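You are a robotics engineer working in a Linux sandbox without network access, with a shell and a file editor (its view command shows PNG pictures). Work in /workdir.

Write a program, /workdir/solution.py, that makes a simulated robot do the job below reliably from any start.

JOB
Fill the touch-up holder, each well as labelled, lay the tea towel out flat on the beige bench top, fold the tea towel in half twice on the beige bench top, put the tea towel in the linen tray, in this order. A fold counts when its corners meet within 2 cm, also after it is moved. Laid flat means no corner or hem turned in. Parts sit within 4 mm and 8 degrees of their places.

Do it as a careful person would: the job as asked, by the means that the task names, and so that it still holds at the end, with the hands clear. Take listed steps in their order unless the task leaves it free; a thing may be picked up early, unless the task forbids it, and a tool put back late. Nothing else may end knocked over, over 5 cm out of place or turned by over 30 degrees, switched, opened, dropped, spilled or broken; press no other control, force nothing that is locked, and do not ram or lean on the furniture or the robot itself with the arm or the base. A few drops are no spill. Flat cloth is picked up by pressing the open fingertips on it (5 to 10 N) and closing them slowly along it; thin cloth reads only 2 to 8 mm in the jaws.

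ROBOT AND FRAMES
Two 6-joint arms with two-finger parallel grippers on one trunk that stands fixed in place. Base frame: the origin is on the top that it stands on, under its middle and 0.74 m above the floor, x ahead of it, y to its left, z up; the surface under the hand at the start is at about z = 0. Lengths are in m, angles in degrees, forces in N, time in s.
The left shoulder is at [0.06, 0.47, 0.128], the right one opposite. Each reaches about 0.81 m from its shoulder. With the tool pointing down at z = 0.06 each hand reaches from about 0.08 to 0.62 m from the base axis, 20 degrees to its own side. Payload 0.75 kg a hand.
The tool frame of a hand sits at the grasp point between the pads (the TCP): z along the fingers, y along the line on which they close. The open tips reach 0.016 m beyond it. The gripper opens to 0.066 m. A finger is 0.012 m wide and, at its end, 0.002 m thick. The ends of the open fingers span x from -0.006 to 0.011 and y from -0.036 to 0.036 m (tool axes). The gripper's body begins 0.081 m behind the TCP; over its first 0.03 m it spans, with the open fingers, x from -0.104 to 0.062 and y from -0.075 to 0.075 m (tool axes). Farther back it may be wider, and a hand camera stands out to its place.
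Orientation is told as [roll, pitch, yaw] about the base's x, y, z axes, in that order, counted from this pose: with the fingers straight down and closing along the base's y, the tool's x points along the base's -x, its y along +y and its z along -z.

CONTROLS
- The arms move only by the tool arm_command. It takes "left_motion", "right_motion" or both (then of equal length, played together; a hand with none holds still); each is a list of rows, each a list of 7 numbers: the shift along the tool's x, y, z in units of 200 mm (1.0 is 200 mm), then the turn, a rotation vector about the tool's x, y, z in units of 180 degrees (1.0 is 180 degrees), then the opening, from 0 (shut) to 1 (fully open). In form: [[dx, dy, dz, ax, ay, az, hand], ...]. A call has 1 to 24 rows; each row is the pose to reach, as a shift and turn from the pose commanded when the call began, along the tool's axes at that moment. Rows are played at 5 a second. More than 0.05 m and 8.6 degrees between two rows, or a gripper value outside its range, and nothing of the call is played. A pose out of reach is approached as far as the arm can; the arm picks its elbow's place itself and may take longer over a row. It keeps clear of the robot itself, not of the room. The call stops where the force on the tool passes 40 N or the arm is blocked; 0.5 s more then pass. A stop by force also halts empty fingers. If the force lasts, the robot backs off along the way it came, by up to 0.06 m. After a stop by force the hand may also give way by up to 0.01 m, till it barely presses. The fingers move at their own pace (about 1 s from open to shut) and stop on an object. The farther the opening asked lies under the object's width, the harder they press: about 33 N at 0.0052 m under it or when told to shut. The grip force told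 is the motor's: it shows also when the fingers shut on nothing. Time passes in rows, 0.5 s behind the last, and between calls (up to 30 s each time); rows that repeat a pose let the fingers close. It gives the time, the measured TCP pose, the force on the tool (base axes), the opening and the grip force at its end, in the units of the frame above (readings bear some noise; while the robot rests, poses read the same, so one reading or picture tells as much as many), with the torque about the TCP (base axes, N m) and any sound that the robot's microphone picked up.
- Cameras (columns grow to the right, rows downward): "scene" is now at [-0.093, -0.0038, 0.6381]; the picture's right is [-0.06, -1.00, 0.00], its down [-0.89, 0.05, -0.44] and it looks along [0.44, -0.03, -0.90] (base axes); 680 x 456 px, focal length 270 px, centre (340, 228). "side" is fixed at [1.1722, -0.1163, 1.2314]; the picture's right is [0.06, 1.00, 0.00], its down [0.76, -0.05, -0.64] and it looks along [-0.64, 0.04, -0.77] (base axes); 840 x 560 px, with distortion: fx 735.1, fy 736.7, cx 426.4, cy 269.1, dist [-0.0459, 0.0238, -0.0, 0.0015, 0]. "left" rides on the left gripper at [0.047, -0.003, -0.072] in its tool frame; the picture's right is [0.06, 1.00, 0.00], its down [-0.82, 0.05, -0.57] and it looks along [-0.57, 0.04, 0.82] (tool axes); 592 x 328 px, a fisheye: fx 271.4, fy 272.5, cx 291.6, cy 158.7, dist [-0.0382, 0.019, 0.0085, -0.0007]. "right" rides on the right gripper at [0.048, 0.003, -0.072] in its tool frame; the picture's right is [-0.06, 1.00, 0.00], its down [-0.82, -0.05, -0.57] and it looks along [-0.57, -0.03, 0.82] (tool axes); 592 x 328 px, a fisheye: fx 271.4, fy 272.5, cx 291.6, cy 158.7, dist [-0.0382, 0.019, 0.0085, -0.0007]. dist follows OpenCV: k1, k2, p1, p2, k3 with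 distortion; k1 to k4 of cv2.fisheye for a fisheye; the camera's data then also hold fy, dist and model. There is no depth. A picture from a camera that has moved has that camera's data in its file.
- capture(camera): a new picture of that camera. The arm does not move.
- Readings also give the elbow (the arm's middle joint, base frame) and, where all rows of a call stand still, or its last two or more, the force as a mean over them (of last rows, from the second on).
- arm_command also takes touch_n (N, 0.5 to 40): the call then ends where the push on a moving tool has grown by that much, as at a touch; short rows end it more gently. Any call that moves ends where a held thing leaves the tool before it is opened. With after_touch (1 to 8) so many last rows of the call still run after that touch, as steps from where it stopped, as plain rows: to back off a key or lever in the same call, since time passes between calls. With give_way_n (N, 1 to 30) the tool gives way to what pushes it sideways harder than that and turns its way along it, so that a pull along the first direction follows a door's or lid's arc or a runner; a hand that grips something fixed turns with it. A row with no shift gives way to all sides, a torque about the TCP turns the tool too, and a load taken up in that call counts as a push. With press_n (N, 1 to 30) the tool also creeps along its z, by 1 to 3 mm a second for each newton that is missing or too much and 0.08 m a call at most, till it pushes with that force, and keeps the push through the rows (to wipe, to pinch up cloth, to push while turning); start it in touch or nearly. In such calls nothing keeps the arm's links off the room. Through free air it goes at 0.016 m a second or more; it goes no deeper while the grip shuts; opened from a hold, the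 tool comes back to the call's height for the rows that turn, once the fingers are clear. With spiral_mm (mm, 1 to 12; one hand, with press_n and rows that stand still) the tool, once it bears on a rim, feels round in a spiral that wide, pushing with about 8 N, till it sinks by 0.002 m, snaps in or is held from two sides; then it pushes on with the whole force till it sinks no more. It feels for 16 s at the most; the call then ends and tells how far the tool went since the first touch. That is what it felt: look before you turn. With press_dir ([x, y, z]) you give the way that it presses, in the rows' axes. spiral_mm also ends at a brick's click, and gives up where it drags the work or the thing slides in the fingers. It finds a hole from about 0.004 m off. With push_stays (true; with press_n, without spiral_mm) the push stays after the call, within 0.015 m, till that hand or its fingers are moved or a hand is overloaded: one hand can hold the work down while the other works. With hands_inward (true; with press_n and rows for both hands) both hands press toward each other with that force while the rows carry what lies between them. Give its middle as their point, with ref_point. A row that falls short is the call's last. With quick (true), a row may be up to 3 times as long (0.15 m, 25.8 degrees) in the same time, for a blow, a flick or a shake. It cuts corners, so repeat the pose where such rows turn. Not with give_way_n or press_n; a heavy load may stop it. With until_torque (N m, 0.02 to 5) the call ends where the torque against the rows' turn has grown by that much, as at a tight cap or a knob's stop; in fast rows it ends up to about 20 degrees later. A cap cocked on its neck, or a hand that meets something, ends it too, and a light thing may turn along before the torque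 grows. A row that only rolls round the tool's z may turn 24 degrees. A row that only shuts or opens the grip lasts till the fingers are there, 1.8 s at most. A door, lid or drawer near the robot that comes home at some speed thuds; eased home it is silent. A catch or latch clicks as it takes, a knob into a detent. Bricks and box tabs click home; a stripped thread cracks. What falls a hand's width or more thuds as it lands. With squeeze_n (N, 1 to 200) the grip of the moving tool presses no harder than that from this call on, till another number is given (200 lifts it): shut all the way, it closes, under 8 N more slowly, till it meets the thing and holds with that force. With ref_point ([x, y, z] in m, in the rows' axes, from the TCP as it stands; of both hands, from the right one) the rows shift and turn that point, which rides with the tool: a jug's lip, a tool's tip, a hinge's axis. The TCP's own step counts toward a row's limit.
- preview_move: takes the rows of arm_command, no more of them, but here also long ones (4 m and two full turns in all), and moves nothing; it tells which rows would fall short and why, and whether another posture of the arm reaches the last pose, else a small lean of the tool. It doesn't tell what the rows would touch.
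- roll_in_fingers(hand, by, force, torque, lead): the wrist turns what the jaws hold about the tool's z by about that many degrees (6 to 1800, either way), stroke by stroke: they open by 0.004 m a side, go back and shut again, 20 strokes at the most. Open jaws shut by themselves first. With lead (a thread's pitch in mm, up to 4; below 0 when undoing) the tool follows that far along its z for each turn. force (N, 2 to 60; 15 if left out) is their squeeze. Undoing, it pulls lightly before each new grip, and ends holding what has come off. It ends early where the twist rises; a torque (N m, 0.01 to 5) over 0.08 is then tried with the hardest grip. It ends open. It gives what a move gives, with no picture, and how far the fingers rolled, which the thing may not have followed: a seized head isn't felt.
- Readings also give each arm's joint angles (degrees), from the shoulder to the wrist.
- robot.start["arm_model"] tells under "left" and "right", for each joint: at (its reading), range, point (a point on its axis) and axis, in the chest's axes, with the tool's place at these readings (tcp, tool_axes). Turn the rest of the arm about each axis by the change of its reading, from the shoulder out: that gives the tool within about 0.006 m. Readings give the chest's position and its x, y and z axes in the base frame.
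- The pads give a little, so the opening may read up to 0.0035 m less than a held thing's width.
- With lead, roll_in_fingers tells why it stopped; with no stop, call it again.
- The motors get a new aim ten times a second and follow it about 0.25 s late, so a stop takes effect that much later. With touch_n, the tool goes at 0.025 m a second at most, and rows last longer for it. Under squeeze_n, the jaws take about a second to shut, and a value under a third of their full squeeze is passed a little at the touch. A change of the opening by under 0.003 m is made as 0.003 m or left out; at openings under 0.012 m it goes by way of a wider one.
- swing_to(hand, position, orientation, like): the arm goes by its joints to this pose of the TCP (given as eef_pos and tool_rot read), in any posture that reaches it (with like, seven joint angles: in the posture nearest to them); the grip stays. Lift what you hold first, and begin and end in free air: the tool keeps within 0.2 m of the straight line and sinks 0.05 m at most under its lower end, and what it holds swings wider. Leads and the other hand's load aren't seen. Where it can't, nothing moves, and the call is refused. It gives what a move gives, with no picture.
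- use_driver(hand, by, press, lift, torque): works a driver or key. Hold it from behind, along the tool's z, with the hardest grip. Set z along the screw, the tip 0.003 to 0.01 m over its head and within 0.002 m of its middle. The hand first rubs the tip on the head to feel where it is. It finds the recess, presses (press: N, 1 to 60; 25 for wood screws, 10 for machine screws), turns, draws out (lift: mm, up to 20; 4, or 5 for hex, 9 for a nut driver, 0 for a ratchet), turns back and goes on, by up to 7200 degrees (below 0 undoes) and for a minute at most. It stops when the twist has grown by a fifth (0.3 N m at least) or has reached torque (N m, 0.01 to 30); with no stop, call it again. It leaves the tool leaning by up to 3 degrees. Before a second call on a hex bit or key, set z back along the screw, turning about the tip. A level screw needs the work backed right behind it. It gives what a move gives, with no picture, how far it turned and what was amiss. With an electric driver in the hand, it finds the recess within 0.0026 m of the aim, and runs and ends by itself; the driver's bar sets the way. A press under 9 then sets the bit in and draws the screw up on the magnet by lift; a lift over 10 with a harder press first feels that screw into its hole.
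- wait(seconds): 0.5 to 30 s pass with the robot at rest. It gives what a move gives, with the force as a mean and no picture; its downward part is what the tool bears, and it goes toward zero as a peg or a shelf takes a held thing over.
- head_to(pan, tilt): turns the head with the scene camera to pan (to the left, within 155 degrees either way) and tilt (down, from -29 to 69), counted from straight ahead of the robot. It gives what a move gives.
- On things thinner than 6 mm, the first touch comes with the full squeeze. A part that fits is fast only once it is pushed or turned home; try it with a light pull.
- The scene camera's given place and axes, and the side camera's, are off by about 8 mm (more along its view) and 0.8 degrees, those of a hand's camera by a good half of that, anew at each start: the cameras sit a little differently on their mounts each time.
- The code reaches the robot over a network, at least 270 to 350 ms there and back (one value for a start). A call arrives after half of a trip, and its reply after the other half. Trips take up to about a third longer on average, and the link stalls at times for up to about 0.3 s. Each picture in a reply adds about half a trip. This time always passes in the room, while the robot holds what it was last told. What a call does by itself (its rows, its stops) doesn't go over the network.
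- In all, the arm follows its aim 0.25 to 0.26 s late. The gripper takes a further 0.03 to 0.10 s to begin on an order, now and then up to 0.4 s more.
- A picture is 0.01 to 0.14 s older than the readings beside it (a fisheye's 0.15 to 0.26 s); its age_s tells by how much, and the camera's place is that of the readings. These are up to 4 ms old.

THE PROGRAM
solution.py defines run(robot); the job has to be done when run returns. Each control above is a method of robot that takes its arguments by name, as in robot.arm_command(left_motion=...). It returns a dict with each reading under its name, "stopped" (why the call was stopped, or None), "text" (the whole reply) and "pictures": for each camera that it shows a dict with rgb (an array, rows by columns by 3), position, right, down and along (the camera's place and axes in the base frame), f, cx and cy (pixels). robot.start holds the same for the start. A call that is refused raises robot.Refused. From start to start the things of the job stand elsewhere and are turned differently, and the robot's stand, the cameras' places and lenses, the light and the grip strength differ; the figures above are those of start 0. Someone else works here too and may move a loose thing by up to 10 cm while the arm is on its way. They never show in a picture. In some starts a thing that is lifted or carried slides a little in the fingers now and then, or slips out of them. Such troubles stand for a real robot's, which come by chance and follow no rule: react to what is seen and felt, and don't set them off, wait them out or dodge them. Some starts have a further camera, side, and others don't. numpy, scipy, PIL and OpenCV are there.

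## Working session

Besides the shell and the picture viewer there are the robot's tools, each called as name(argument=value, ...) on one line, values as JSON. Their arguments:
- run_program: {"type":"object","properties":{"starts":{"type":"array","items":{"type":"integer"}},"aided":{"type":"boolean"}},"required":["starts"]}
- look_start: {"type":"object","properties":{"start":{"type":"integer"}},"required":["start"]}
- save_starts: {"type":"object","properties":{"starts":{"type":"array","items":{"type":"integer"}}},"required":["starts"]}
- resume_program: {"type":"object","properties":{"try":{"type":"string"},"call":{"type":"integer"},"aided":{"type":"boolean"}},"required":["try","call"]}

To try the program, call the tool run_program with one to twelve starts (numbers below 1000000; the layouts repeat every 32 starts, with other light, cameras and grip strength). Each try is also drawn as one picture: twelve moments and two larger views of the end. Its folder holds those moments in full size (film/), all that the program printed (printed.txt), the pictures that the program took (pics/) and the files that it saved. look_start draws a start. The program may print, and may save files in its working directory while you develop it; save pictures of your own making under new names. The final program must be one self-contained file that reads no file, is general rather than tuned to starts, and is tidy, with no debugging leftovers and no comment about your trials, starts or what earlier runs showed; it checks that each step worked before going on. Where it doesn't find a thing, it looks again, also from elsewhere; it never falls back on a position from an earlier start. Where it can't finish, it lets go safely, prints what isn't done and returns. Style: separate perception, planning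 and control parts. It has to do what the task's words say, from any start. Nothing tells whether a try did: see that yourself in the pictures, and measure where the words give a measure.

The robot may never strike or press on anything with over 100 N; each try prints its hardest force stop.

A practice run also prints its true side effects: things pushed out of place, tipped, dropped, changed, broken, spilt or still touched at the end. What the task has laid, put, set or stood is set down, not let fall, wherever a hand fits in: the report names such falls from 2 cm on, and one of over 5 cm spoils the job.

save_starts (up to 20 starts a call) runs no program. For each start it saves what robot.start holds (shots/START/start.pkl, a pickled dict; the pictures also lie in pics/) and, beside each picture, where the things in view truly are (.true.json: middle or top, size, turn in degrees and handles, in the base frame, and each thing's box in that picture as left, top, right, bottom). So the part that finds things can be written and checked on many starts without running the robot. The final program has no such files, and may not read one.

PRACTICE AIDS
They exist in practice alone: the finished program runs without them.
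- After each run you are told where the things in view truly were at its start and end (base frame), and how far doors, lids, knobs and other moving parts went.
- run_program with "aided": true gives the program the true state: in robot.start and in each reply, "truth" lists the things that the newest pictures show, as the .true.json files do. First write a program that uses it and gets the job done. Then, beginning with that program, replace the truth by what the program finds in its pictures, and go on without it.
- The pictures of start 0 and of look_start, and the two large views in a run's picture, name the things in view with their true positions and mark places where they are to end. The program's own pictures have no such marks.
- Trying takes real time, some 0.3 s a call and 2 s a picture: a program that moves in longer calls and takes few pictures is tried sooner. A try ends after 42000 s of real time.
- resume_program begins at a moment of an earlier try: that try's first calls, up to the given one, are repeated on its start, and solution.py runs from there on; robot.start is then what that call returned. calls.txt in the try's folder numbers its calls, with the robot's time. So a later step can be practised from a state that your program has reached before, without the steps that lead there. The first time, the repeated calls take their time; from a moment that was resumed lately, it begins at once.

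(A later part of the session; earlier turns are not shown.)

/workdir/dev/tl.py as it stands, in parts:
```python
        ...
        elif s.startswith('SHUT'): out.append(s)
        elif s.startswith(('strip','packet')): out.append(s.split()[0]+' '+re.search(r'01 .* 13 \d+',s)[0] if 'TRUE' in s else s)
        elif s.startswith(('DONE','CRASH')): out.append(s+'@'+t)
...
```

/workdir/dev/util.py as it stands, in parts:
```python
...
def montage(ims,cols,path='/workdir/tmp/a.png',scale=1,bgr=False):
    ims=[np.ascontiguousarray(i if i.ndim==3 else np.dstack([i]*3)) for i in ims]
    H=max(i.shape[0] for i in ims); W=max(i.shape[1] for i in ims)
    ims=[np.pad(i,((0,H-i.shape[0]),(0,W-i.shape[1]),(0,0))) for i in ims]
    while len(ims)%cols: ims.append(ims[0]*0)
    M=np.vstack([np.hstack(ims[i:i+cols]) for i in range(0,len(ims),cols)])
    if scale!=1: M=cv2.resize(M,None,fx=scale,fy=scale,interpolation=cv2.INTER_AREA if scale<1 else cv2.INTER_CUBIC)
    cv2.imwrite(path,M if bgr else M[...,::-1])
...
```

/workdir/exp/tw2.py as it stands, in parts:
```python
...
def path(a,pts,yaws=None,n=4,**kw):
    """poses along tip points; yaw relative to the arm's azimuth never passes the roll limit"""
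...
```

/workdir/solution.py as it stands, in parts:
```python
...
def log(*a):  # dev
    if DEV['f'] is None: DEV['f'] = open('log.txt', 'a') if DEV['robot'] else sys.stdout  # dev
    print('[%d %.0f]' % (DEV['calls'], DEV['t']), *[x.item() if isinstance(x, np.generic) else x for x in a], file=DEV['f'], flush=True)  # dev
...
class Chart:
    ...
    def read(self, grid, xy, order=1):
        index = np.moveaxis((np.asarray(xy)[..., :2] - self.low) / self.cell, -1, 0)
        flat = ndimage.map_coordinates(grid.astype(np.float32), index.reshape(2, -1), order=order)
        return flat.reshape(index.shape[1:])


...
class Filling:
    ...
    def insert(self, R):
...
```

```bash
cd /workdir && cat src/41_control_cloth.py; sed -n 255,335p src/31_plan_towel.py
```

```text
# ======================================================================================
# Control: touching, pinching and laying cloth
# ======================================================================================

EMPTY_GAP = 0.0009
SHUT_GAP = 0.00025


class ClothHands:
    """The moves of the two hands on cloth."""

    def __init__(self, rig):
        self.rig, self.room = rig, None
        self.deep_holds = set()

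    @staticmethod
    def hand(arm):
        return Hand(arm.kinematics, arm.aim)

    def both(self):
        return [self.hand(arm) for arm in self.rig.arms]

    def go_to(self, arm, goal, gap):
        """Takes an empty hand to a pose: over the bench if it points down, or else by its joints."""
        if max(arm.aim.R[2, 2], goal.R[2, 2]) > -0.35:
            route = arc(arm.kinematics, arm.aim, goal, 10)
        else:
            route = plan_transfer(self.room, self.hand(arm), goal, max(gap, arm.gap), self.hand(self.rig.other(arm)))
        stopped = self.rig.move(arm, *route, gap=gap, rest=2)
        self.rig.regain_command(arm)
        if stopped:
            raise Trouble(f"the {arm.side} arm was stopped on its way")

    def park(self, *arms):
        for arm in sorted(arms, key=lambda arm: arm.kinematics.mirror * arm.tip[1]):
            goal = parking_pose(arm.kinematics)
            if length(arm.aim.p - goal.p) > 0.03:
                self.go_to(arm, goal, FULL_GAP)

    def rise(self, arms, height):
        self.rig.travel({arm: [moved(arm.aim, height * UP)] for arm in arms}, speed=0.1, rest=1)
        for arm in arms:
            self.rig.regain_command(arm)

    # Taking hold

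    def touch(self, arm, goal):
        """Comes down from over the goal till the fingertips bear."""
        self.rig.home_in(arm, moved(goal, 0.018 * UP), speed=0.05)
        self.rig.home_in(arm, moved(goal, -0.012 * UP), touch_n=5)

    def press(self, arm, force, tilt=0.0):
        """Presses the fingertips down, after tilting the line between them by an angle; the push stays."""
        goal = pivoted(arm.command, tip_of(arm.command), np.append(np.zeros(3), tilt * self.tilt_axis(arm.command)))
        self.rig.play({arm: [goal] * 3}, {arm: [arm.told_gap] * 3}, press_n=force, press_dir=arm.down, push_stays=True)

    @staticmethod
    def tilt_axis(pose):
        return unit(np.cross(pose.R[:, 1], UP))

    def level(self, arm, force):
        """Presses, and tilts the hand till both fingertips bear about alike."""
        step, limits, nudge = 0.0, {}, np.radians(0.35)
        hist = []  # dev
        for attempt in range(7):
            self.press(arm, force, step)
            tilt = np.arcsin(arm.pose.R[2, 1])
            lopsided = -(arm.torque @ self.tilt_axis(arm.pose)) / max(arm.force[2], 3.0) / (arm.gap / 2)
            hist.append('%.2f/%.2f/%.0f' % (np.degrees(tilt), lopsided, arm.force[2]))  # dev
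            side, step = np.sign(lopsided), 0.0
            if abs(lopsided) < 0.5:
                if arm.force[2] <= 0.5 * force:
                    continue
                if abs(tilt) < 0.02:
                    break
            limits[side] = tilt
            if len(limits) == 2:
                step = -side * np.clip(np.ptp(list(limits.values())) / 2, 0.002, 0.008)
            else:
                step = -side * max(tilt * side + 0.5 * nudge, nudge * (1 + 0.5 * attempt))
        log('   level', arm.side, *hist, 'at', arm.tip)  # dev

    def shut(self, arms, force, lead=0.0):
        """Closes the fingers slowly along the cloth while they press on it, those of a second hand some way ahead."""
        self.deep_holds -= set(arms)
        for _ in range(5):
            course = np.arange(arms[0].gap + lead - 0.004, -0.004, -0.004) if arms[0].gap > 0.004 else np.zeros(1)
            gaps = {arm: np.clip(course - ahead, 0.0, arm.gap) for arm, ahead in zip(arms, (0.0, lead))}
            way = dict(press_dir=arms[0].down) if len(arms) == 1 else {}
            stopped = self.rig.play({arm: [arm.command] * len(course) for arm in arms}, gaps, press_n=force, **way)
            if not stopped and max(arm.gap for arm in arms) < 0.01:
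                return

    def catch(self, arm, dangle):
        """Comes up round a hanging corner and shuts the fingertips on it; backs off open if they took nothing."""
        under, around = (level_pose(arm.kinematics, point, 0.004)
                         for point in ((dangle.tip + dangle.middle) / 2 - 0.034 * UP, dangle.middle + 0.006 * UP))
        before = moved(under, -0.1 * under.R[:, 2])
        if min(self.room.for_hand(arm.kinematics, pose, FULL_GAP) for pose in (before, under)) < 0.02:
            return False
        for goal, speed in ((before, 0.2), (under, 0.12), (around, 0.08), (around, 0.08)):
            self.rig.home_in(arm, goal, speed=speed)
        log('   catch miss', ((arm.pose.p - around.p) @ around.R * 1000).round())  # dev
        self.rig.grip([arm], 0.0)
        self.rig.grip([arm], 0.0, rows=2)
        if arm.gap < EMPTY_GAP:
            self.rig.grip([arm], FULL_GAP)
            self.rig.home_in(arm, before, speed=0.15)
            return False
        self.deep_holds.add(arm)
        return True

    # Moving with the cloth

    def check_carried(self, arms, stopped):
        """Cloth that is held behind the fingertips may not show in their gap."""
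        if any(arm.gap < SHUT_GAP for arm in set(arms) - self.deep_holds):
            raise Trouble("the towel slipped out of the fingers")
        if stopped:
            raise Trouble("an arm was stopped with the towel")

    def carry(self, routes, speed, rest=0):
        """Takes holding hands along their routes."""
        self.check_carried(routes, self.rig.travel(routes, speed=speed, rest=rest))

    def carry_pair(self, routes, speed, rest=0):
        self.carry(dict(zip(self.rig.arms, routes)), speed, rest)

    def lay(self, routes):
        """Takes holding hands through their poses one by one, making up for how far they sag."""
        for poses in zip(*routes.values()):
            sags = [np.clip(arm.aim.p[2] - arm.pose.p[2], -0.005, 0.035) for arm in routes]
            steps = {arm: [moved(pose, sag * UP)] for arm, pose, sag in zip(routes, poses, sags)}
            stopped = self.rig.travel(steps, speed=0.08)
            if stopped and max(arm.tip[2] for arm in routes) < 0.065:
                return
            self.check_carried(routes, stopped)
            log('     lay', *[(arm.tip * 1000).round() for arm in routes], 'want z %.0f' % (tip_of(poses[0])[2] * 1000), *[arm.gap for arm in routes])  # dev

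    def pull_taut(self, step, longest, ease=0.002):
        """Draws the holding hands apart till the cloth holds them back, and eases off; returns their span."""
        left, right = self.rig.arms
        lags = []
        spans = []  # dev
        while length(left.tip - right.tip) < longest and len(lags) < 25:
            outward = at(unit((left.tip - right.tip)[:2]), 0.0)
            self.carry_pair([[moved(left.aim, step * outward)], [moved(right.aim, -step * outward)]], 0.03, rest=1)
            lags.append((left.command.p - left.read.p - right.command.p + right.read.p) @ outward)
            spans.append(length(left.tip - right.tip))  # dev
            if len(lags) > 2 and lags[-1] - min(lags[1:][-5:]) > 0.9 * step:
                self.carry_pair([[moved(left.aim, -ease * outward)], [moved(right.aim, ease * outward)]], 0.03)
                break
        log('   pull', np.round(spans, 3), np.round(lags, 4) * 1000, left.gap, right.gap)  # dev
        return length(left.tip - right.tip)

    def slide(self, routes, force):
        """Sets shut fingers on the cloth at the start of their routes and drags it along."""
        for arm, route in routes.items():
            self.go_to(arm, moved(route[0], HOVER * UP), 0.0)
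        for arm, route in routes.items():
            self.touch(arm, route[0])
        misses = {arm: arm.tip - tip_of(route[0]) for arm, route in routes.items()}
        for poses in list(zip(*routes.values()))[1:]:
            steps = {arm: [moved(pose, at(misses[arm], arm.tip[2] - tip_of(pose)[2]))] for arm, pose in zip(routes, poses)}
            if self.rig.travel(steps, speed=0.06, press_n=force):
                raise Trouble("an arm was stopped while it slid the towel")
        self.rise(list(routes), 0.04)

    def scoop(self, arm, scoop):
        """Slides the lower finger under a fold's edge and shuts the upper one onto it."""
        self.go_to(arm, moved(scoop.before, HOVER * UP), SCOOP_GAP)
        self.touch(arm, scoop.before)
        self.rig.grip([arm], SCOOP_GAP, rows=3, press_n=2, press_dir=arm.down)
        shares = np.arange(1, 9) / 8
        ahead = at(scoop.under.p - arm.pose.p, 0.0)
        self.rig.play({arm: [moved(arm.command, share * ahead) for share in shares]}, {arm: [SCOOP_GAP] * 8},
                      press_n=2, press_dir=arm.down)
        log('   under', ((arm.pose.p - scoop.under.p) * 1000).round(1))  # dev
        self.rig.play({arm: [moved(arm.command, share * (scoop.shut.p - scoop.under.p)) for share in shares]},
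                      {arm: SCOOP_GAP * (1 - shares)})
        self.rig.grip([arm], 0.0, rows=3)

    # Letting go

    def let_go(self, arms):
        self.rig.grip(arms, RELEASE_GAP, rows=4)
        self.rise(arms, 0.08)

    def spill_corners(self, releases):
        """Lets go of pinched corners so that they open on the lower finger and are then stroked outward."""
        self.lay({arm: [release.leant] * 2 for arm, release in releases.items()})
        side_shot(self.rig, 'leant')  # dev
        routes = {arm: [moved(arm.aim, shift) for shift in release.shifts] for arm, release in releases.items()}
        self.rig.travel(routes, speed=0.03, gap=RELEASE_GAP)
        self.rise(list(releases), 0.06)

    def slip_off(self, arm, aside=0.0):
        """Lets go of a fold's edge that lies on the bench, and draws the fingers out of it."""
        self.rig.regain_command(arm)
        self.rig.move(arm, moved(arm.aim, 0.012 * UP), speed=0.01, gap=0.04)
        self.rig.move(arm, moved(arm.aim, aside - 0.04 * arm.aim.R[:, 2]), speed=0.04, rest=1)

    def give_up_hold(self):
        """Lowers whatever the hands still hold onto the lane, and lets go."""
        shut = [arm for arm in self.rig.arms if arm.told_gap == 0]
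        routes = {}
        self.park(*(arm for arm in self.rig.arms if shut and arm not in shut and arm.tip[2] > 0.1))
        for arm in shut:
            if arm.tip[2] > 0.06:
                self.rig.regain_command(arm)
                lane = self.room.lane
                place = np.clip(arm.tip[:2], [0.2, lane - 0.2], [0.4, lane + 0.18])
                routes[arm] = holding_route(self.hand(arm), [at(place, max(0.7 * arm.tip[2], 0.06)), at(place, 0.05)])
        if routes:
            self.rig.travel(routes, speed=0.12)
        if shut:
            self.rig.travel({arm: [moved(arm.aim, 0.012 * UP)] for arm in shut}, speed=0.01, gap=0.04)
        low = [arm for arm in self.rig.arms if arm.tip[2] < 0.08 or arm in shut]
        if low:
            self.rise(low, 0.05)
    """How a hand leans to point a held corner outward, opens away from its lower finger, and strokes on outward."""
    kinematics, start = hand
    leans = (42, 34, 26, 18)
    leans = DEV.get('leans', leans)  # dev
    for lean, stroke in itertools.product(leans, (0.025, 0.0)):
        R = pointing_down(yaw_of(start.R), np.radians(lean), heading(outward))
        leant = tool_at(tip_of(start), reaching(kinematics, tip_of(start) + at(0.03 * outward, 0.015), R).R)
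        opened = np.sign(leant.R[:2, 1] @ outward) * leant.R[:, 1] * RELEASE_GAP / 2
        shifts = [opened, opened + at(stroke * outward, 0.0)]
        route = [start, leant] + [moved(leant, shift) for shift in shifts]
        if room.for_route(kinematics, route, RELEASE_GAP) > LEAST_ROOM:
            log('  release lean', lean, stroke)  # dev
            return Release(leant, shifts)
    log('  release upright')  # dev
    return Release(start, [0.01 * UP] * 2)


Fold = namedtuple("Fold", "hang insets gap off_line tolerance lead least_gaps tilts")
FIRST_FOLD = Fold(hang=0.127, insets=(0.016, 0.016), gap=0.050, off_line=0.0045, tolerance=0.0025, lead=0.0,
                  least_gaps=(0.001, 0.001), tilts=(45,))
SECOND_FOLD = Fold(hang=0.197, insets=(0.018, 0.012), gap=0.048, off_line=0.001, tolerance=0.002, lead=0.012,
                   least_gaps=(0.001, 0.001), tilts=(22, 16, 10))
FoldPlan = namedtuple("FoldPlan", "ends pinches base lift overhang lay")


def edge_frame(xy, z, way, tilt=0.0):
    """The frame of a held edge that travels along a way, with the hands leaning ahead of it."""
    return Pose(at(xy, z), about_z(heading(way)) @ about_y(tilt))


def fold_frames(room, fold, end, far_tilt, last_tilt):
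    """Frames for a fold's edge: where the cloth hangs free, out beyond the bench's far edge, down, and back."""
    beyond, high = room.far_edge + OVERHANG - 0.01, fold.hang + 0.045
    course = [(0.46, high, 22), (beyond, high, far_tilt), (beyond, 0.08, far_tilt - 14), (beyond - 0.11, 0.072, 22)]
    course += [(0.35, 0.07, 15)] * (fold is FIRST_FOLD)
    course += [(end[0] + before, z, last_tilt) for before, z in ((0.06, 0.055), (0.015, 0.024), (0.0, 0.014))]
    return [edge_frame((x, end[1]), z, (-1.0, 0.0), np.radians(tilt)) for x, z, tilt in course]


def fold_ends(room, fold):
    """Places where a fold's edge may be laid down: in the lane if it is long, or else between the two arms."""
    if fold is FIRST_FOLD:
        nearest = 0.21 + 0.5 * max(-0.07 - room.lane, 0.0)
        return box((nearest, nearest + 0.025), (room.lane, room.lane + 0.015))
    return box((room.far_edge - fold.hang - 0.04,), min(-0.015, room.holder_edge - 0.17) + np.array([0, 0.012, -0.015]))


def plan_fold(arms, room, fold, ends):
    """How both hands pinch a fold's line near its ends (left, right), lift it and lay it down; None if they cannot."""
    line, middle = unit(ends[0] - ends[1]), ends.mean(axis=0)
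    base = edge_frame(middle, 0.001, left_of(line))
    spots = at(ends + np.array(fold.insets)[:, None] * [-line, line], 0.001)
    options = [list(pinch_poses(kinematics, room, spot, left_of(line), fold.gap))
               for kinematics, spot in zip(arms, spots)]
    for end, last_tilt, far_tilt in itertools.product(fold_ends(room, fold), fold.tilts, (54, 60, 48, 66, 42)):
        hanging, *lay = fold_frames(room, fold, end, far_tilt, last_tilt)
        free = Pose(np.array([middle[0], (middle[1] + end[1]) / 2, fold.hang + 0.075]), blend(base, hanging, 0.3).R)
        lift = [raised(base, 0.03), free, hanging]
        frames = [base] + in_steps([base] + lift + lay, 0.08)
        routes = []
        for kinematics, poses in zip(arms, options):
            own = ((cost, [compose(frame, relative(base, pose)) for frame in frames]) for cost, pose in poses)
            routes.append([(cost, route) for cost, route in own if room.for_route(kinematics, route) > LEAST_ROOM])
        for (_, left), (_, right) in sorted(itertools.product(*routes), key=lambda pair: pair[0][0] + pair[1][0]):
            if all(apart(Hand(arms[0], a), Hand(arms[1], b)) > 0.02 for a, b in zip(left, right)):
                log('   fold plan', far_tilt, last_tilt, end, [np.degrees([np.arccos(min(-g.R[2, 2], 1)), yaw_of(g.R)]).round() for g in (left[0], right[0])], 'room', [round(room.for_route(k, r[3:-3]), 3) for k, r in zip(arms, (left, right))], [round(room.for_route(k, r), 3) for k, r in zip(arms, (left, right))], 'margin', [round(min(map(k.margin, r)), 2) for k, r in zip(arms, (left, right))])  # dev
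                return FoldPlan(ends, (left[0], right[0]), base, in_steps(lift), in_steps([hanging, lay[0]]),
                                in_steps(lay, 0.06))
    return None


def place_for_second_fold(room):
    """Where the once-folded towel lies best: along x, and far enough from the holder for the left hand to lean."""
    return flat_pose((0.31, min(-0.02, room.holder_edge - 0.21)), np.pi)


def plan_slide(kinematics, now, goal, contact, stretch=0.0):
    """Poses for shut fingers that rest on a point of a flat piece and take it along from one pose to another."""
    frames = [now] + in_steps([now, goal], 0.05)
    points = [placed(frame, at(contact * scale, 0.003))
              for scale, frame in zip(np.linspace(1, 1 + stretch, len(frames)), frames)]
```

```bash
cd /workdir && ls runs/089_start45 | head -100 | tr '\n' ' '; ls runs/089_start45/ | wc -l; cat dev/mh.py; for s in 45 47 49 51 57 60; do echo == $s; grep -n "SHUT\|pinched\|fold_hang\|fold_out\|fold_down\|STEP folds 2" runs/089_start$s/log.txt | tail -6 | cut -c1-260; done
```

```text
calls.txt d0041_cal.pkl d0043_survey.pkl d0053_held.pkl d0055_held.pkl d0057_held.pkl d0073_held.pkl d0075_held.pkl d0077_held.pkl d0093_held.pkl d0095_held.pkl d0097_held.pkl d0113_held.pkl d0115_held.pkl d0117_held.pkl d0133_held.pkl d0135_held.pkl d0137_held.pkl d0154_held.pkl d0156_held.pkl d0158_held.pkl d0175_held.pkl d0177_held.pkl d0179_held.pkl d0197_held.pkl d0199_held.pkl d0201_held.pkl d0217_held.pkl d0219_held.pkl d0221_held.pkl d0229_survey.pkl d0241_drape.pkl d0243_drape.pkl d0245_drape.pkl d0247_drape.pkl d0249_drape.pkl d0265_drape.pkl d0267_drape.pkl d0269_drape.pkl d0271_drape.pkl d0294_survey.pkl d0338_survey.pkl d0383_survey.pkl d0398_astride.pkl d0405_astride.pkl d0408_halves.pkl d0409_halves.pkl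 d0418_survey.pkl d0463_survey.pkl d0479_astride.pkl d0489_astride.pkl d0492_halves.pkl d0493_halves.pkl d0526_survey.pkl d0545_survey.pkl d0547_above.pkl d0559_astride.pkl d0565_astride.pkl d0573_astride.pkl d0603_survey.pkl d0615_drape.pkl d0617_drape.pkl d0619_drape.pkl d0635_drape.pkl d0637_drape.pkl d0639_drape.pkl d0641_drape.pkl film film.png log.txt pics printed.txt solution.py v0009_cal.jpg v0011_cal.jpg v0013_cal.jpg v0015_cal.jpg v0017_cal.jpg v0019_cal.jpg v0021_cal.jpg v0026_cal.jpg v0028_cal.jpg v0030_cal.jpg v0032_cal.jpg v0034_cal.jpg v0036_cal.jpg v0038_cal.jpg v0048_over.jpg v0055_holder.jpg v0057_holder.jpg v0068_over.jpg v0075_holder.jpg v0077_holder.jpg v0088_over.jpg v0095_holder.jpg v0097_holder.jpg v0108_over.jpg v0115_holder.jpg v0117_holder.jpg v0128_over.jpg 216
import sys,glob,cv2,numpy as np
sys.path.insert(0,'/workdir/dev')
from util import montage
# usage: mh.py run,run cols cellwidth y0,y1,x0,x1 filters
W=int(sys.argv[3]); ims=[]; y0,y1,x0,x1=map(int,sys.argv[4].split(',')); fl=sys.argv[5:]
for run in sys.argv[1].split(','):
  for d in sorted(glob.glob('/workdir/runs/'+run+'*')):
    for f in sorted(glob.glob(d+'/v*.jpg')):
        n=f.split('/')[-1]
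        if fl and not any(n[6:].startswith(k) for k in fl): continue
        im=cv2.imread(f)
        if 'side' in n: im=np.clip(im[y0:y1,x0:x1]*1.2,0,255).astype(np.uint8)
        s=W/im.shape[1]; im=cv2.resize(im,None,fx=s,fy=s,interpolation=cv2.INTER_AREA if s<1 else cv2.INTER_CUBIC)
        cv2.putText(im,d.split('start')[-1]+' '+n[1:-4],(3,14),0,0.4,(0,255,255),1); ims.append(im)
print(len(ims)); montage(ims,int(sys.argv[2]),bgr=True)
== 45
444:[574 1035]   SHUT [0.0024, 0.0036]
445:[575 1035] pinched TRUE [[513, 4, 3], [516, 2, 1], [123, 56, 1], [128, 51, 3]] 01 4 32 7 03 388 12 397 02 393 13 391 open 0.47 top 0.025
447:[584 1049] fold_hang TRUE [[477, 54, 28], [485, -54, 1], [434, -28, 1], [469, 40, 27]] 01 112 32 81 03 16 12 57 02 96 13 99 open 0.09 top 0.24
449:[586 1053] fold_out TRUE [[669, 66, 44], [675, -55, -6], [655, -42, -17], [655, 46, 32]] 01 131 32 101 03 27 12 26 02 125 13 110 open 0.1 top 0.239
460:[596 1068] fold_down TRUE [[568, 41, 3], [598, -66, 12], [604, -53, 1], [568, 39, 1]] 01 111 32 99 03 3 12 18 02 101 13 110 open 0.29 top 0.036
464:[603 1087] STEP folds 2 TRUE [[566, 42, 3], [598, -65, 12], [604, -53, 1], [566, 40, 1]] 01 112 32 100 03 3 12 17 02 102 13 110 open 0.3 top 0.032
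== 47
509:[705 1284]   SHUT [0.0027, 0.0034]
510:[706 1284] pinched TRUE [[523, 11, 9], [512, 13, 14], [144, 77, 2], [147, 78, 1]] 01 12 32 3 03 382 12 374 02 385 13 371 open 0.45 top 0.032
512:[716 1300] fold_hang TRUE [[490, -28, 1], [471, 47, 28], [464, 73, 37], [453, -30, 1]] 01 82 32 110 03 37 12 28 02 110 13 84 open 0.07 top 0.236
514:[718 1304] fold_out TRUE [[680, -39, -8], [664, 55, 47], [663, 78, 51], [656, -41, -7]] 01 110 32 133 03 24 12 23 02 132 13 110 open 0.09 top 0.242
525:[728 1318] fold_down TRUE [[604, -47, 11], [564, 45, 6], [549, 77, 1], [603, -48, 3]] 01 100 32 136 03 8 12 36 02 136 13 101 open 0.31 top 0.032
529:[735 1336] STEP folds 2 TRUE [[604, -47, 11], [563, 46, 5], [546, 77, 1], [603, -48, 3]] 01 102 32 137 03 8 12 36 02 137 13 102 open 0.32 top 0.031
== 49
414:[546 981]   SHUT [0.0029, 0.0027]
415:[547 981] pinched TRUE [[513, -10, 4], [521, -18, 1], [164, 88, 1], [171, 84, 10]] 01 12 32 12 03 355 12 372 02 363 13 365 open 0.45 top 0.021
417:[556 996] fold_hang TRUE [[483, 38, 22], [431, -68, 1], [462, 2, 11], [466, 55, 53]] 01 120 32 68 03 39 12 77 02 43 13 138 open 0.09 top 0.24
419:[558 999] fold_out TRUE [[668, 35, 31], [649, -78, -10], [650, -4, 12], [643, 58, 56]] 01 122 32 76 03 42 12 77 02 47 13 151 open 0.09 top 0.245
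430:[568 1015] fold_down TRUE [[566, 60, 5], [615, -66, -1], [561, 44, 5], [548, 67, 1]] 01 135 32 27 03 20 12 123 02 17 13 149 open 0.3 top 0.032
434:[575 1033] STEP folds 2 TRUE [[565, 60, 5], [615, -67, -1], [561, 44, 5], [548, 67, 1]] 01 137 32 27 03 19 12 124 02 16 13 150 open 0.32 top 0.022
== 51
472:[609 1122]   SHUT [0.0037, 0.0034]
473:[610 1122] pinched TRUE [[498, -28, 6], [508, -32, 1], [129, 23, 1], [133, 15, 4]] 01 12 32 9 03 368 12 383 02 373 13 378 open 0.46 top 0.023
475:[620 1138] fold_hang TRUE [[472, -13, 16], [495, -97, 1], [488, -45, 1], [452, 14, 36]] 01 88 32 77 03 39 12 52 02 39 13 124 open 0.1 top 0.242
477:[622 1142] fold_out TRUE [[606, -15, 36], [626, -86, 9], [613, -43, 12], [592, 24, 54]] 01 79 32 82 03 45 12 45 02 38 13 124 open 0.09 top 0.249
488:[632 1157] fold_down TRUE [[516, 17, 2], [552, -66, 14], [552, -64, 1], [465, 7, 2]] 01 91 32 112 03 52 12 13 02 89 13 114 open 0.29 top 0.034
492:[639 1175] STEP folds 2 TRUE [[512, 17, 2], [552, -65, 13], [552, -63, 1], [461, 7, 1]] 01 92 32 115 03 52 12 12 02 89 13 117 open 0.31 top 0.03
== 57
402:[524 964]   SHUT [0.0024, 0.0027]
403:[525 964] pinched TRUE [[519, -64, 7], [524, -65, 1], [138, 18, 1], [140, 12, 4]] 01 8 32 7 03 387 12 395 02 390 13 392 open 0.45 top 0.031
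405:[535 980] fold_hang TRUE [[489, 10, 25], [454, -94, 1], [433, -40, 4], [451, 0, 22]] 01 112 32 47 03 39 12 58 02 78 13 96 open 0.09 top 0.24
407:[537 984] fold_out TRUE [[675, 31, 49], [643, -113, -10], [631, -38, 6], [641, 15, 36]] 01 159 32 62 03 40 12 78 02 92 13 136 open 0.1 top 0.243
418:[547 1000] fold_down TRUE [[561, 32, 3], [608, -99, 1], [574, -5, 2], [564, 12, 1]] 01 139 32 20 03 20 12 100 02 39 13 119 open 0.29 top 0.037
422:[554 1018] STEP folds 2 TRUE [[560, 32, 3], [608, -99, 1], [574, -5, 3], [564, 12, 1]] 01 140 32 20 03 20 12 100 02 40 13 119 open 0.31 top 0.024
== 60
525:[671 1206]   SHUT [0.0027, 0.0032]
526:[672 1206] pinched TRUE [[509, 8, 3], [512, 7, 1], [111, 51, 1], [124, 50, 3]] 01 4 32 13 03 387 12 403 02 400 13 390 open 0.47 top 0.028
528:[681 1220] fold_hang TRUE [[474, 54, 31], [435, -40, 1], [414, -36, 1], [470, 29, 32]] 01 106 32 91 03 25 12 21 02 112 13 83 open 0.1 top 0.24
530:[683 1223] fold_out TRUE [[606, 67, 52], [583, -48, -6], [555, -44, 1], [608, 38, 45]] 01 131 32 107 03 30 12 29 02 132 13 103 open 0.1 top 0.248
541:[693 1238] fold_down TRUE [[510, 45, 4], [545, -64, 2], [547, -56, 1], [511, 40, 1]] 01 114 32 103 03 6 12 8 02 108 13 109 open 0.29 top 0.037
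545:[700 1255] STEP folds 2 TRUE [[507, 46, 4], [544, -64, 1], [546, -56, 1], [508, 40, 1]] 01 116 32 103 03 7 12 8 02 109 13 110 open 0.31 top 0.032
```

```bash
cd /workdir && python3 - <<'E'
import sys,glob,cv2,numpy as np
sys.path.insert(0,'dev')
from util import montage
ims=[]
for s in (45,47,57,60):
    fs=sorted(glob.glob(f'runs/089_start{s}/v*.jpg'))
    sel=[[f for f in fs if k in f][-1] for k in ('pinched_side','fold_hang_side','fold_out_side','fold_down_side') if any(k in f for f in fs)]
    for f in sel:
        im=cv2.imread(f)[130:400,120:420]; im=cv2.resize(np.clip(im*1.2,0,255).astype(np.uint8),None,fx=1.15,fy=1.15,interpolation=cv2.INTER_CUBIC)
        cv2.putText(im,f'{s} '+f.split('/')[-1][1:-4],(3,14),0,0.4,(0,255,255),1); ims.append(im)
print(len(ims)); montage(ims,4,bgr=True)
E
diff <(sed -n '/^Fold = /,/^FoldPlan/p' runs/088_start33/solution.py) <(sed -n '/^Fold = /,/^FoldPlan/p' runs/089_start35/solution.py)
```

```text
16
1,2c1,2
< Fold = namedtuple("Fold", "hang inset gap off_line tolerance lead least_gaps tilts")
< FIRST_FOLD = Fold(hang=0.127, inset=0.016, gap=0.050, off_line=0.0045, tolerance=0.0025, lead=0.0,
---
> Fold = namedtuple("Fold", "hang insets gap off_line tolerance lead least_gaps tilts")
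> FIRST_FOLD = Fold(hang=0.127, insets=(0.016, 0.016), gap=0.050, off_line=0.0045, tolerance=0.0025, lead=0.0,
4,5c4,5
< SECOND_FOLD = Fold(hang=0.197, inset=0.012, gap=0.048, off_line=0.001, tolerance=0.002, lead=0.012,
<                    least_gaps=(0.0034, 0.001), tilts=(22, 16, 10))
---
> SECOND_FOLD = Fold(hang=0.197, insets=(0.018, 0.012), gap=0.048, off_line=0.001, tolerance=0.002, lead=0.012,
>                    least_gaps=(0.001, 0.001), tilts=(22, 16, 10))
```

View /workdir/tmp/a.png

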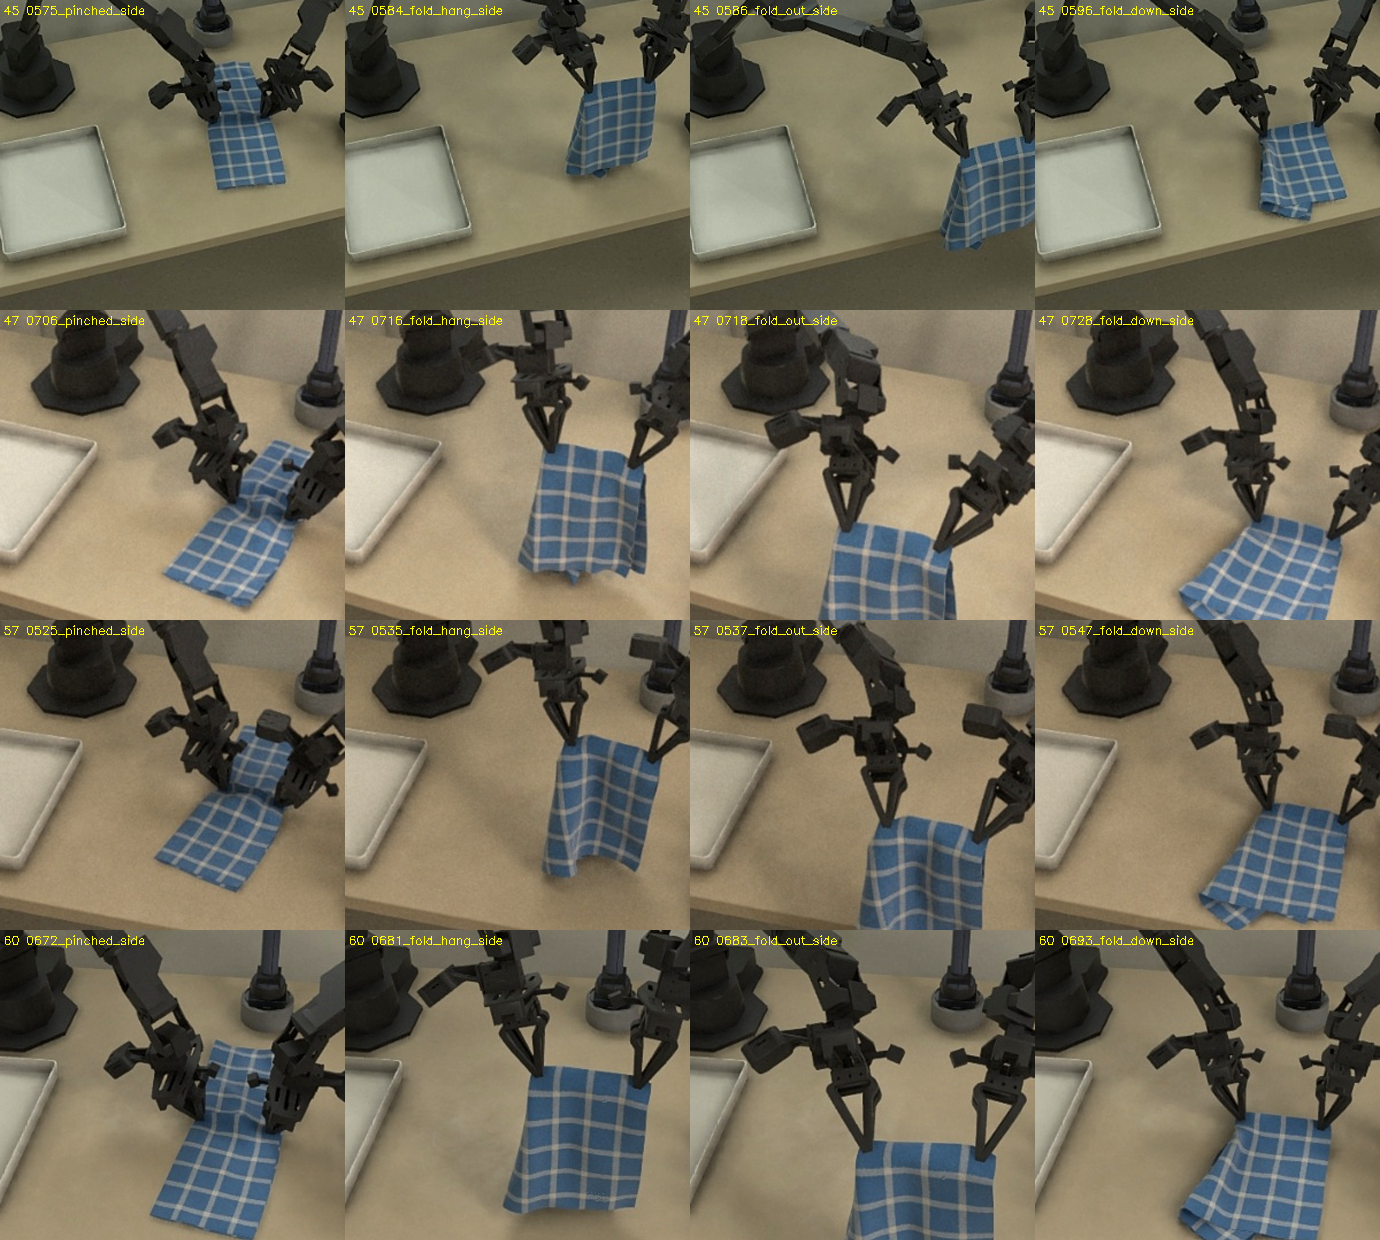

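```bash
cd /workdir && cat > dev/f2.py <<'E'
import sys,glob,re,numpy as np
# every second-fold pinch: parameters, gaps, shortening of the layers, result
for pat in sys.argv[1:]:
  for d in sorted(glob.glob('/workdir/runs/'+pat)):
    try: L=open(d+'/log.txt').read().split('\n')
    except FileNotFoundError: continue
    src=open(d+'/solution.py').read()
    m=re.search(r'SECOND_FOLD = Fold\((.*?)tilts',src,re.S); par=re.sub(r'\s+',' ',m.group(1)) if m else ''
    par=' '.join(re.findall(r'(?:insets?|gap|lead)=(?:\([^)]*\)|[\d.]+)',par)[:3]).replace('inset','i').replace('gap','g').replace('lead','l')
    st=None
    for i,l in enumerate(L):
        if re.search(r'\] strip TRUE',l): st=[int(x) for x in re.search(r'03 (\d+) 12 (\d+)',l).groups()]; plan=''; lev={}
        if st and 'fold plan' in l: plan=re.sub(r'array|\s|\.|\(|\)','',l[l.index('[array'):l.index('room')])
        if st and ' level ' in l:
            w=l.split('level')[1].split(); lev[w[0]]=w[w.index('at')-1]
        if st and 'SHUT' in l:
            g=re.search(r'SHUT (.*)',l).group(1)[:40]; sh=res=''
            for k in L[i+1:i+40]:
                if 'pinched TRUE' in k and not sh: sh=[a-int(x) for a,x in zip(st,re.search(r'03 (\d+) 12 (\d+)',k).groups())]
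                if 'fold_down TRUE' in k: res=re.search(r'01 .* 13 \d+',k).group(0); res=' '.join(res.split()[1::2]); break
                if 'TROUBLE' in k: res='abort'; break
            print(d.split('/')[-1][:14],l.split(']')[0][1:],par,plan,lev.get('left'),g,sh,'->',res); st=None
E
python3 dev/f2.py '0[5-9]*' | cut -c1-200
```

```text
058_start0 77 858 i=0.012 g=0.0032 [[25,-97],[30,83]] 0.43/-0.13/11 left 0.048 8 gap 0.0029  -> abort
059_start0 17 863 i=0.012 g=0.0032 [[25,-97],[30,83]] None right 0.048 8 gap 0.0046 0.0046 [ 0.2991 [19, 18] -> 14 12 9 12 14 19
060_start0 14 860 i=0.012 g=0.0032 [[25,-97],[30,83]] None right 0.048 8 gap 0.0045 0.0045 [ 0.3027 [9, 8] -> 79 86 31 6 81 85
061_start0 20 866 i=0.012 g=0.0032 [[25,-97],[30,83]] None right 0.048 8 gap 0.0043 0.0043 [ 0.3001 [24, 23] -> 20 36 7 20 38 18
062_start0 16 859 i=0.012 g=0.0032 [[25,-97],[30,83]] None right 0.048 8 gap 0.0046 0.0043 [ 0.2996 [22, 22] -> 24 12 8 15 18 22
063_start0 17 862 i=0.012 g=0.0032 [[25,-97],[30,83]] None right 0.048 8 gap 0.0046 0.0046 [ 0.302  [36, 37] -> 9 13 38 40 44 32
064_start0 16 871 i=0.012 g=0.0032 [[25,-97],[30,83]] None right 0.062 8 gap 0.0092 0.004 [ 0.3001  [26, 25] -> 7 18 15 15 17 19
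065_start0 16 865 i=0.012 g=0.0032 [[25,-97],[30,83]] None right 0.062 8 gap 0.0092 0.004 [ 0.2999  [27, 26] -> 10 22 15 16 21 20
066_start0 16 859 i=0.012 g=0.0032 [[25,-97],[30,83]] None right 0.062 8 gap 0.0034 0.0037 [ 0.3002 [26, 26] -> 6 19 27 23 26 27
067_start0 31 890 i=0.012 g=0.0032 [[25,-97],[30,83]] 0.23/0.12/5 [0.0061, 0.0024] [array([0.3209, 0.0423, [37, 36] -> 8 17 4 13 18 9
068_start0 25 879 i=0.012 g=0.0032 [[25,-97],[30,83]] 0.59/-0.24/8 [0.0027, 0.0039] [array([0.3224, 0.0412, [34, 33] -> 88 133 54 22 108 118
069_start0 24 874 i=0.012 g=0.0032 [[25,-97],[30,83]] 0.82/0.21/8 [0.0067, 0.0042] [array([0.3224, 0.0401, [39, 39] -> 6 18 9 16 17 10
070_start0 103 900 i=0.012 g=0.054 [[30,-95],[30,85]] 0.59/0.18/4 [0.0076, 0.0045] [43, 44] -> 11 12 10 12 13 17
073_start10 616 1072 i=0.012 g=0.054 [[25,-97],[30,83]] 0.45/0.20/9 [0.0025, 0.005] [55, 44] -> 203 71 72 61 143 132
073_start3 430 747 i=0.012 g=0.054 [[25,-92],[30,88]] 0.19/0.13/9 [0.0044, 0.0034] [45, 44] -> 12 5 15 18 14 22
074_start3 16 696 i=0.012 g=0.054  None 0.0031 [ 0.2751 -0.0912  0.0017] [38, 35] -> 
075_start3 15 695 i=0.012 g=0.054  None 0.0031 [ 0.2751 -0.0892  0.0017] [41, 37] -> 
076_start3 17 697 i=0.012 g=0.054  None 0.0041 [ 0.2749 -0.0906  0.0019] [56, 46] -> 
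077_start3 14 692 i=0.012 g=0.054  None 0.0037 [ 0.2493 -0.0858  0.002 ] [42, 39] -> 
080_start3 78 801 i=0.012 g=0.054 l=0.012 [[25,-94],[30,86]] -0.17/-0.14/9 [0.0048, 0.0044] [49, 45] -> 27 5 22 5 26 8
081_start3 114 837 i=0.012 g=0.054 l=0.012 [[25,-96],[30,84]] 0.44/-0.13/10 [0.0048, 0.0027] [39, 37] -> 9 6 6 5 8 10
082_start34 576 985 i=0.012 g=0.054 l=0.012 [[25,-96],[30,84]] 0.08/-0.46/7 [0.0026, 0.0029] [32, 17] -> abort
082_start34 627 1081 i=0.012 g=0.054 l=0.012 [[30,-93],[25,87]] 0.25/0.01/9 [0.0036, 0.0034] [32, 37] -> 3 13 19 9 9 20
082_start37 547 970 i=0.012 g=0.054 l=0.012 [[25,-95],[30,85]] 0.26/-0.24/7 [0.0024, 0.003] [29, 20] -> abort
082_start37 605 1077 i=0.012 g=0.054 l=0.012 [[25,-90],[30,90]] 0.27/0.33/9 [0.0022, 0.0064] [38, 39] -> abort
082_start37 689 1219 i=0.012 g=0.054 l=0.012 [[25,-90],[30,90]] 0.28/-0.32/7 [0.0026, 0.003] [41, 39] -> abort
082_start37 738 1318 i=0.012 g=0.054 l=0.012 [[25,-90],[30,90]] 0.36/-0.31/7 [0.0024, 0.0034] [52, 52] -> abort
082_start37 789 1416 i=0.012 g=0.054 l=0.012 [[25,-89],[30,91]] 0.30/-0.37/8 [0.0051, 0.0035] [41, 34] -> 13 74 85 16 14 89
082_start38 580 1002 i=0.012 g=0.054 l=0.012 [[25,-98],[30,82]] 0.06/-0.37/8 [0.0057, 0.0034] [21, 21] -> 6 23 22 10 14 20
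082_start40 638 1146 i=0.012 g=0.054 l=0.012 [[25,-98],[30,82]] -0.05/-0.43/9 [0.0051, 0.0055] [28, 27] -> 4 21 16 22 22 20
082_start43 710 1256 i=0.012 g=0.054 l=0.012 [[25,-95],[30,85]] 0.39/0.23/8 [0.0066, 0.003] [35, 37] -> 19 3 16 11 17 14
082_start52 574 961 i=0.012 g=0.054 l=0.012 [[25,-98],[30,82]] 0.49/-0.35/8 [0.0087, 0.0038] [21, 22] -> 8 19 8 17 19 14
082_start54 626 1093 i=0.012 g=0.054 l=0.012 [[25,-98],[30,82]] 0.65/0.40/10 [0.0019, 0.0028] [39, 31] -> abort
082_start54 668 1180 i=0.012 g=0.054 l=0.012 [[20,-97],[30,83]] 0.56/-0.03/10 [0.0025, 0.0028] [29, 25] -> abort
082_start54 743 1303 i=0.012 g=0.054 l=0.012 [[20,-97],[30,83]] 0.27/0.24/11 [0.0025, 0.0037] [30, 19] -> abort
082_start54 802 1410 i=0.012 g=0.054 l=0.012 [[25,-92],[25,88]] 0.34/0.50/10 [0.0028, 0.0028] [1, 2] -> abort
084_start39 551 1000 i=0.012 g=0.048 l=0.012 [[20,-96],[15,-96]] 0.30/-0.48/8 [0.0024, 0.0032] [35, 33] -> abort
084_start39 601 1095 i=0.012 g=0.048 l=0.012 [[15,81],[10,-99]] -0.57/0.04/8 [0.0064, 0.004] [24, 23] -> 2 8 11 6 8 9
088_start33 622 1123 i=0.012 g=0.048 l=0.012 [[25,-94],[10,-94]] 0.36/-0.05/9 [0.0025, 0.0037] [33, 36] -> abort
088_start33 665 1218 i=0.012 g=0.048 l=0.012 [[15,87],[10,-93]] -0.28/0.39/9 [0.005, 0.0047] [52, 51] -> 6 9 29 20 23 25
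088_start36 545 966 i=0.012 g=0.048 l=0.012 [[15,82],[5,-98]] -0.43/0.18/7 [0.0047, 0.0034] [33, 33] -> 9 3 2 13 4 11
088_start37 498 883 i=0.012 g=0.048 l=0.012 [[20,-94],[15,-94]] 0.14/0.46/11 [0.0034, 0.0043] [38, 40] -> 5 4 5 5 8 4
088_start38 641 1128 i=0.012 g=0.048 l=0.012 [[20,-95],[15,-95]] 0.13/-0.30/8 [0.0049, 0.0034] [39, 31] -> 10 8 12 6 10 9
088_start39 701 1235 i=0.012 g=0.048 l=0.012 [[20,-95],[15,-95]] 0.06/-0.22/9 [0.0048, 0.0036] [32, 32] -> 3 4 8 6 5 10
088_start41 658 1168 i=0.012 g=0.048 l=0.012 [[25,-95],[10,-95]] 0.01/0.21/10 [0.0024, 0.0036] [29, 20] -> abort
088_start41 736 1301 i=0.012 g=0.048 l=0.012 [[25,-92],[10,-92]] 0.31/-0.27/8 [0.0028, 0.0028] [34, 27] -> abort
089_start35 536 978 is=(0.018, 0.012) g=0.048 l=0.012 [[10,85],[15,-95]] -0.63/-0.34/10 [0.0042, 0.0067] [34, 37] -> 4 5 5 9 9 4
089_start42 529 983 is=(0.018, 0.012) g=0.048 l=0.012 [[20,82],[10,-98]] -0.17/-0.06/10 [0.0066, 0.0043] [39, 48] -> 5 26 3 25 28 6
089_start44 614 1097 is=(0.018, 0.012) g=0.048 l=0.012 [[20,86],[10,-94]] -0.08/0.31/8 [0.0038, 0.0032] [54, 41] -> 4 23 25 6 2 28
089_start45 574 1035 is=(0.018, 0.012) g=0.048 l=0.012 [[20,87],[10,-93]] -0.13/0.07/9 [0.0024, 0.0036] [34, 29] -> 111 99 3 18 101 110
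089_start47 705 1284 is=(0.018, 0.012) g=0.048 l=0.012 [[20,85],[10,-95]] -0.18/0.07/9 [0.0027, 0.0034] [37, 42] -> 100 136 8 36 136 101
089_start49 546 981 is=(0.018, 0.012) g=0.048 l=0.012 [[20,-97],[15,-97]] 0.23/-0.13/5 [0.0029, 0.0027] [60, 47] -> 135 27 20 123 17 149
089_start51 609 1122 is=(0.018, 0.012) g=0.048 l=0.012 [[20,-95],[15,-95]] 0.42/0.04/8 [0.0037, 0.0034] [42, 36] -> 91 112 52 13 89 114
089_start57 524 964 is=(0.018, 0.012) g=0.048 l=0.012 [[25,-100],[10,-100]] 0.29/-0.08/7 [0.0024, 0.0027] [25, 22] -> 139 20 20 100 39 119
089_start60 671 1206 is=(0.018, 0.012) g=0.048 l=0.012 [[10,85],[15,-95]] 0.10/0.02/7 [0.0027, 0.0032] [33, 22] -> 114 103 6 8 108 109
```

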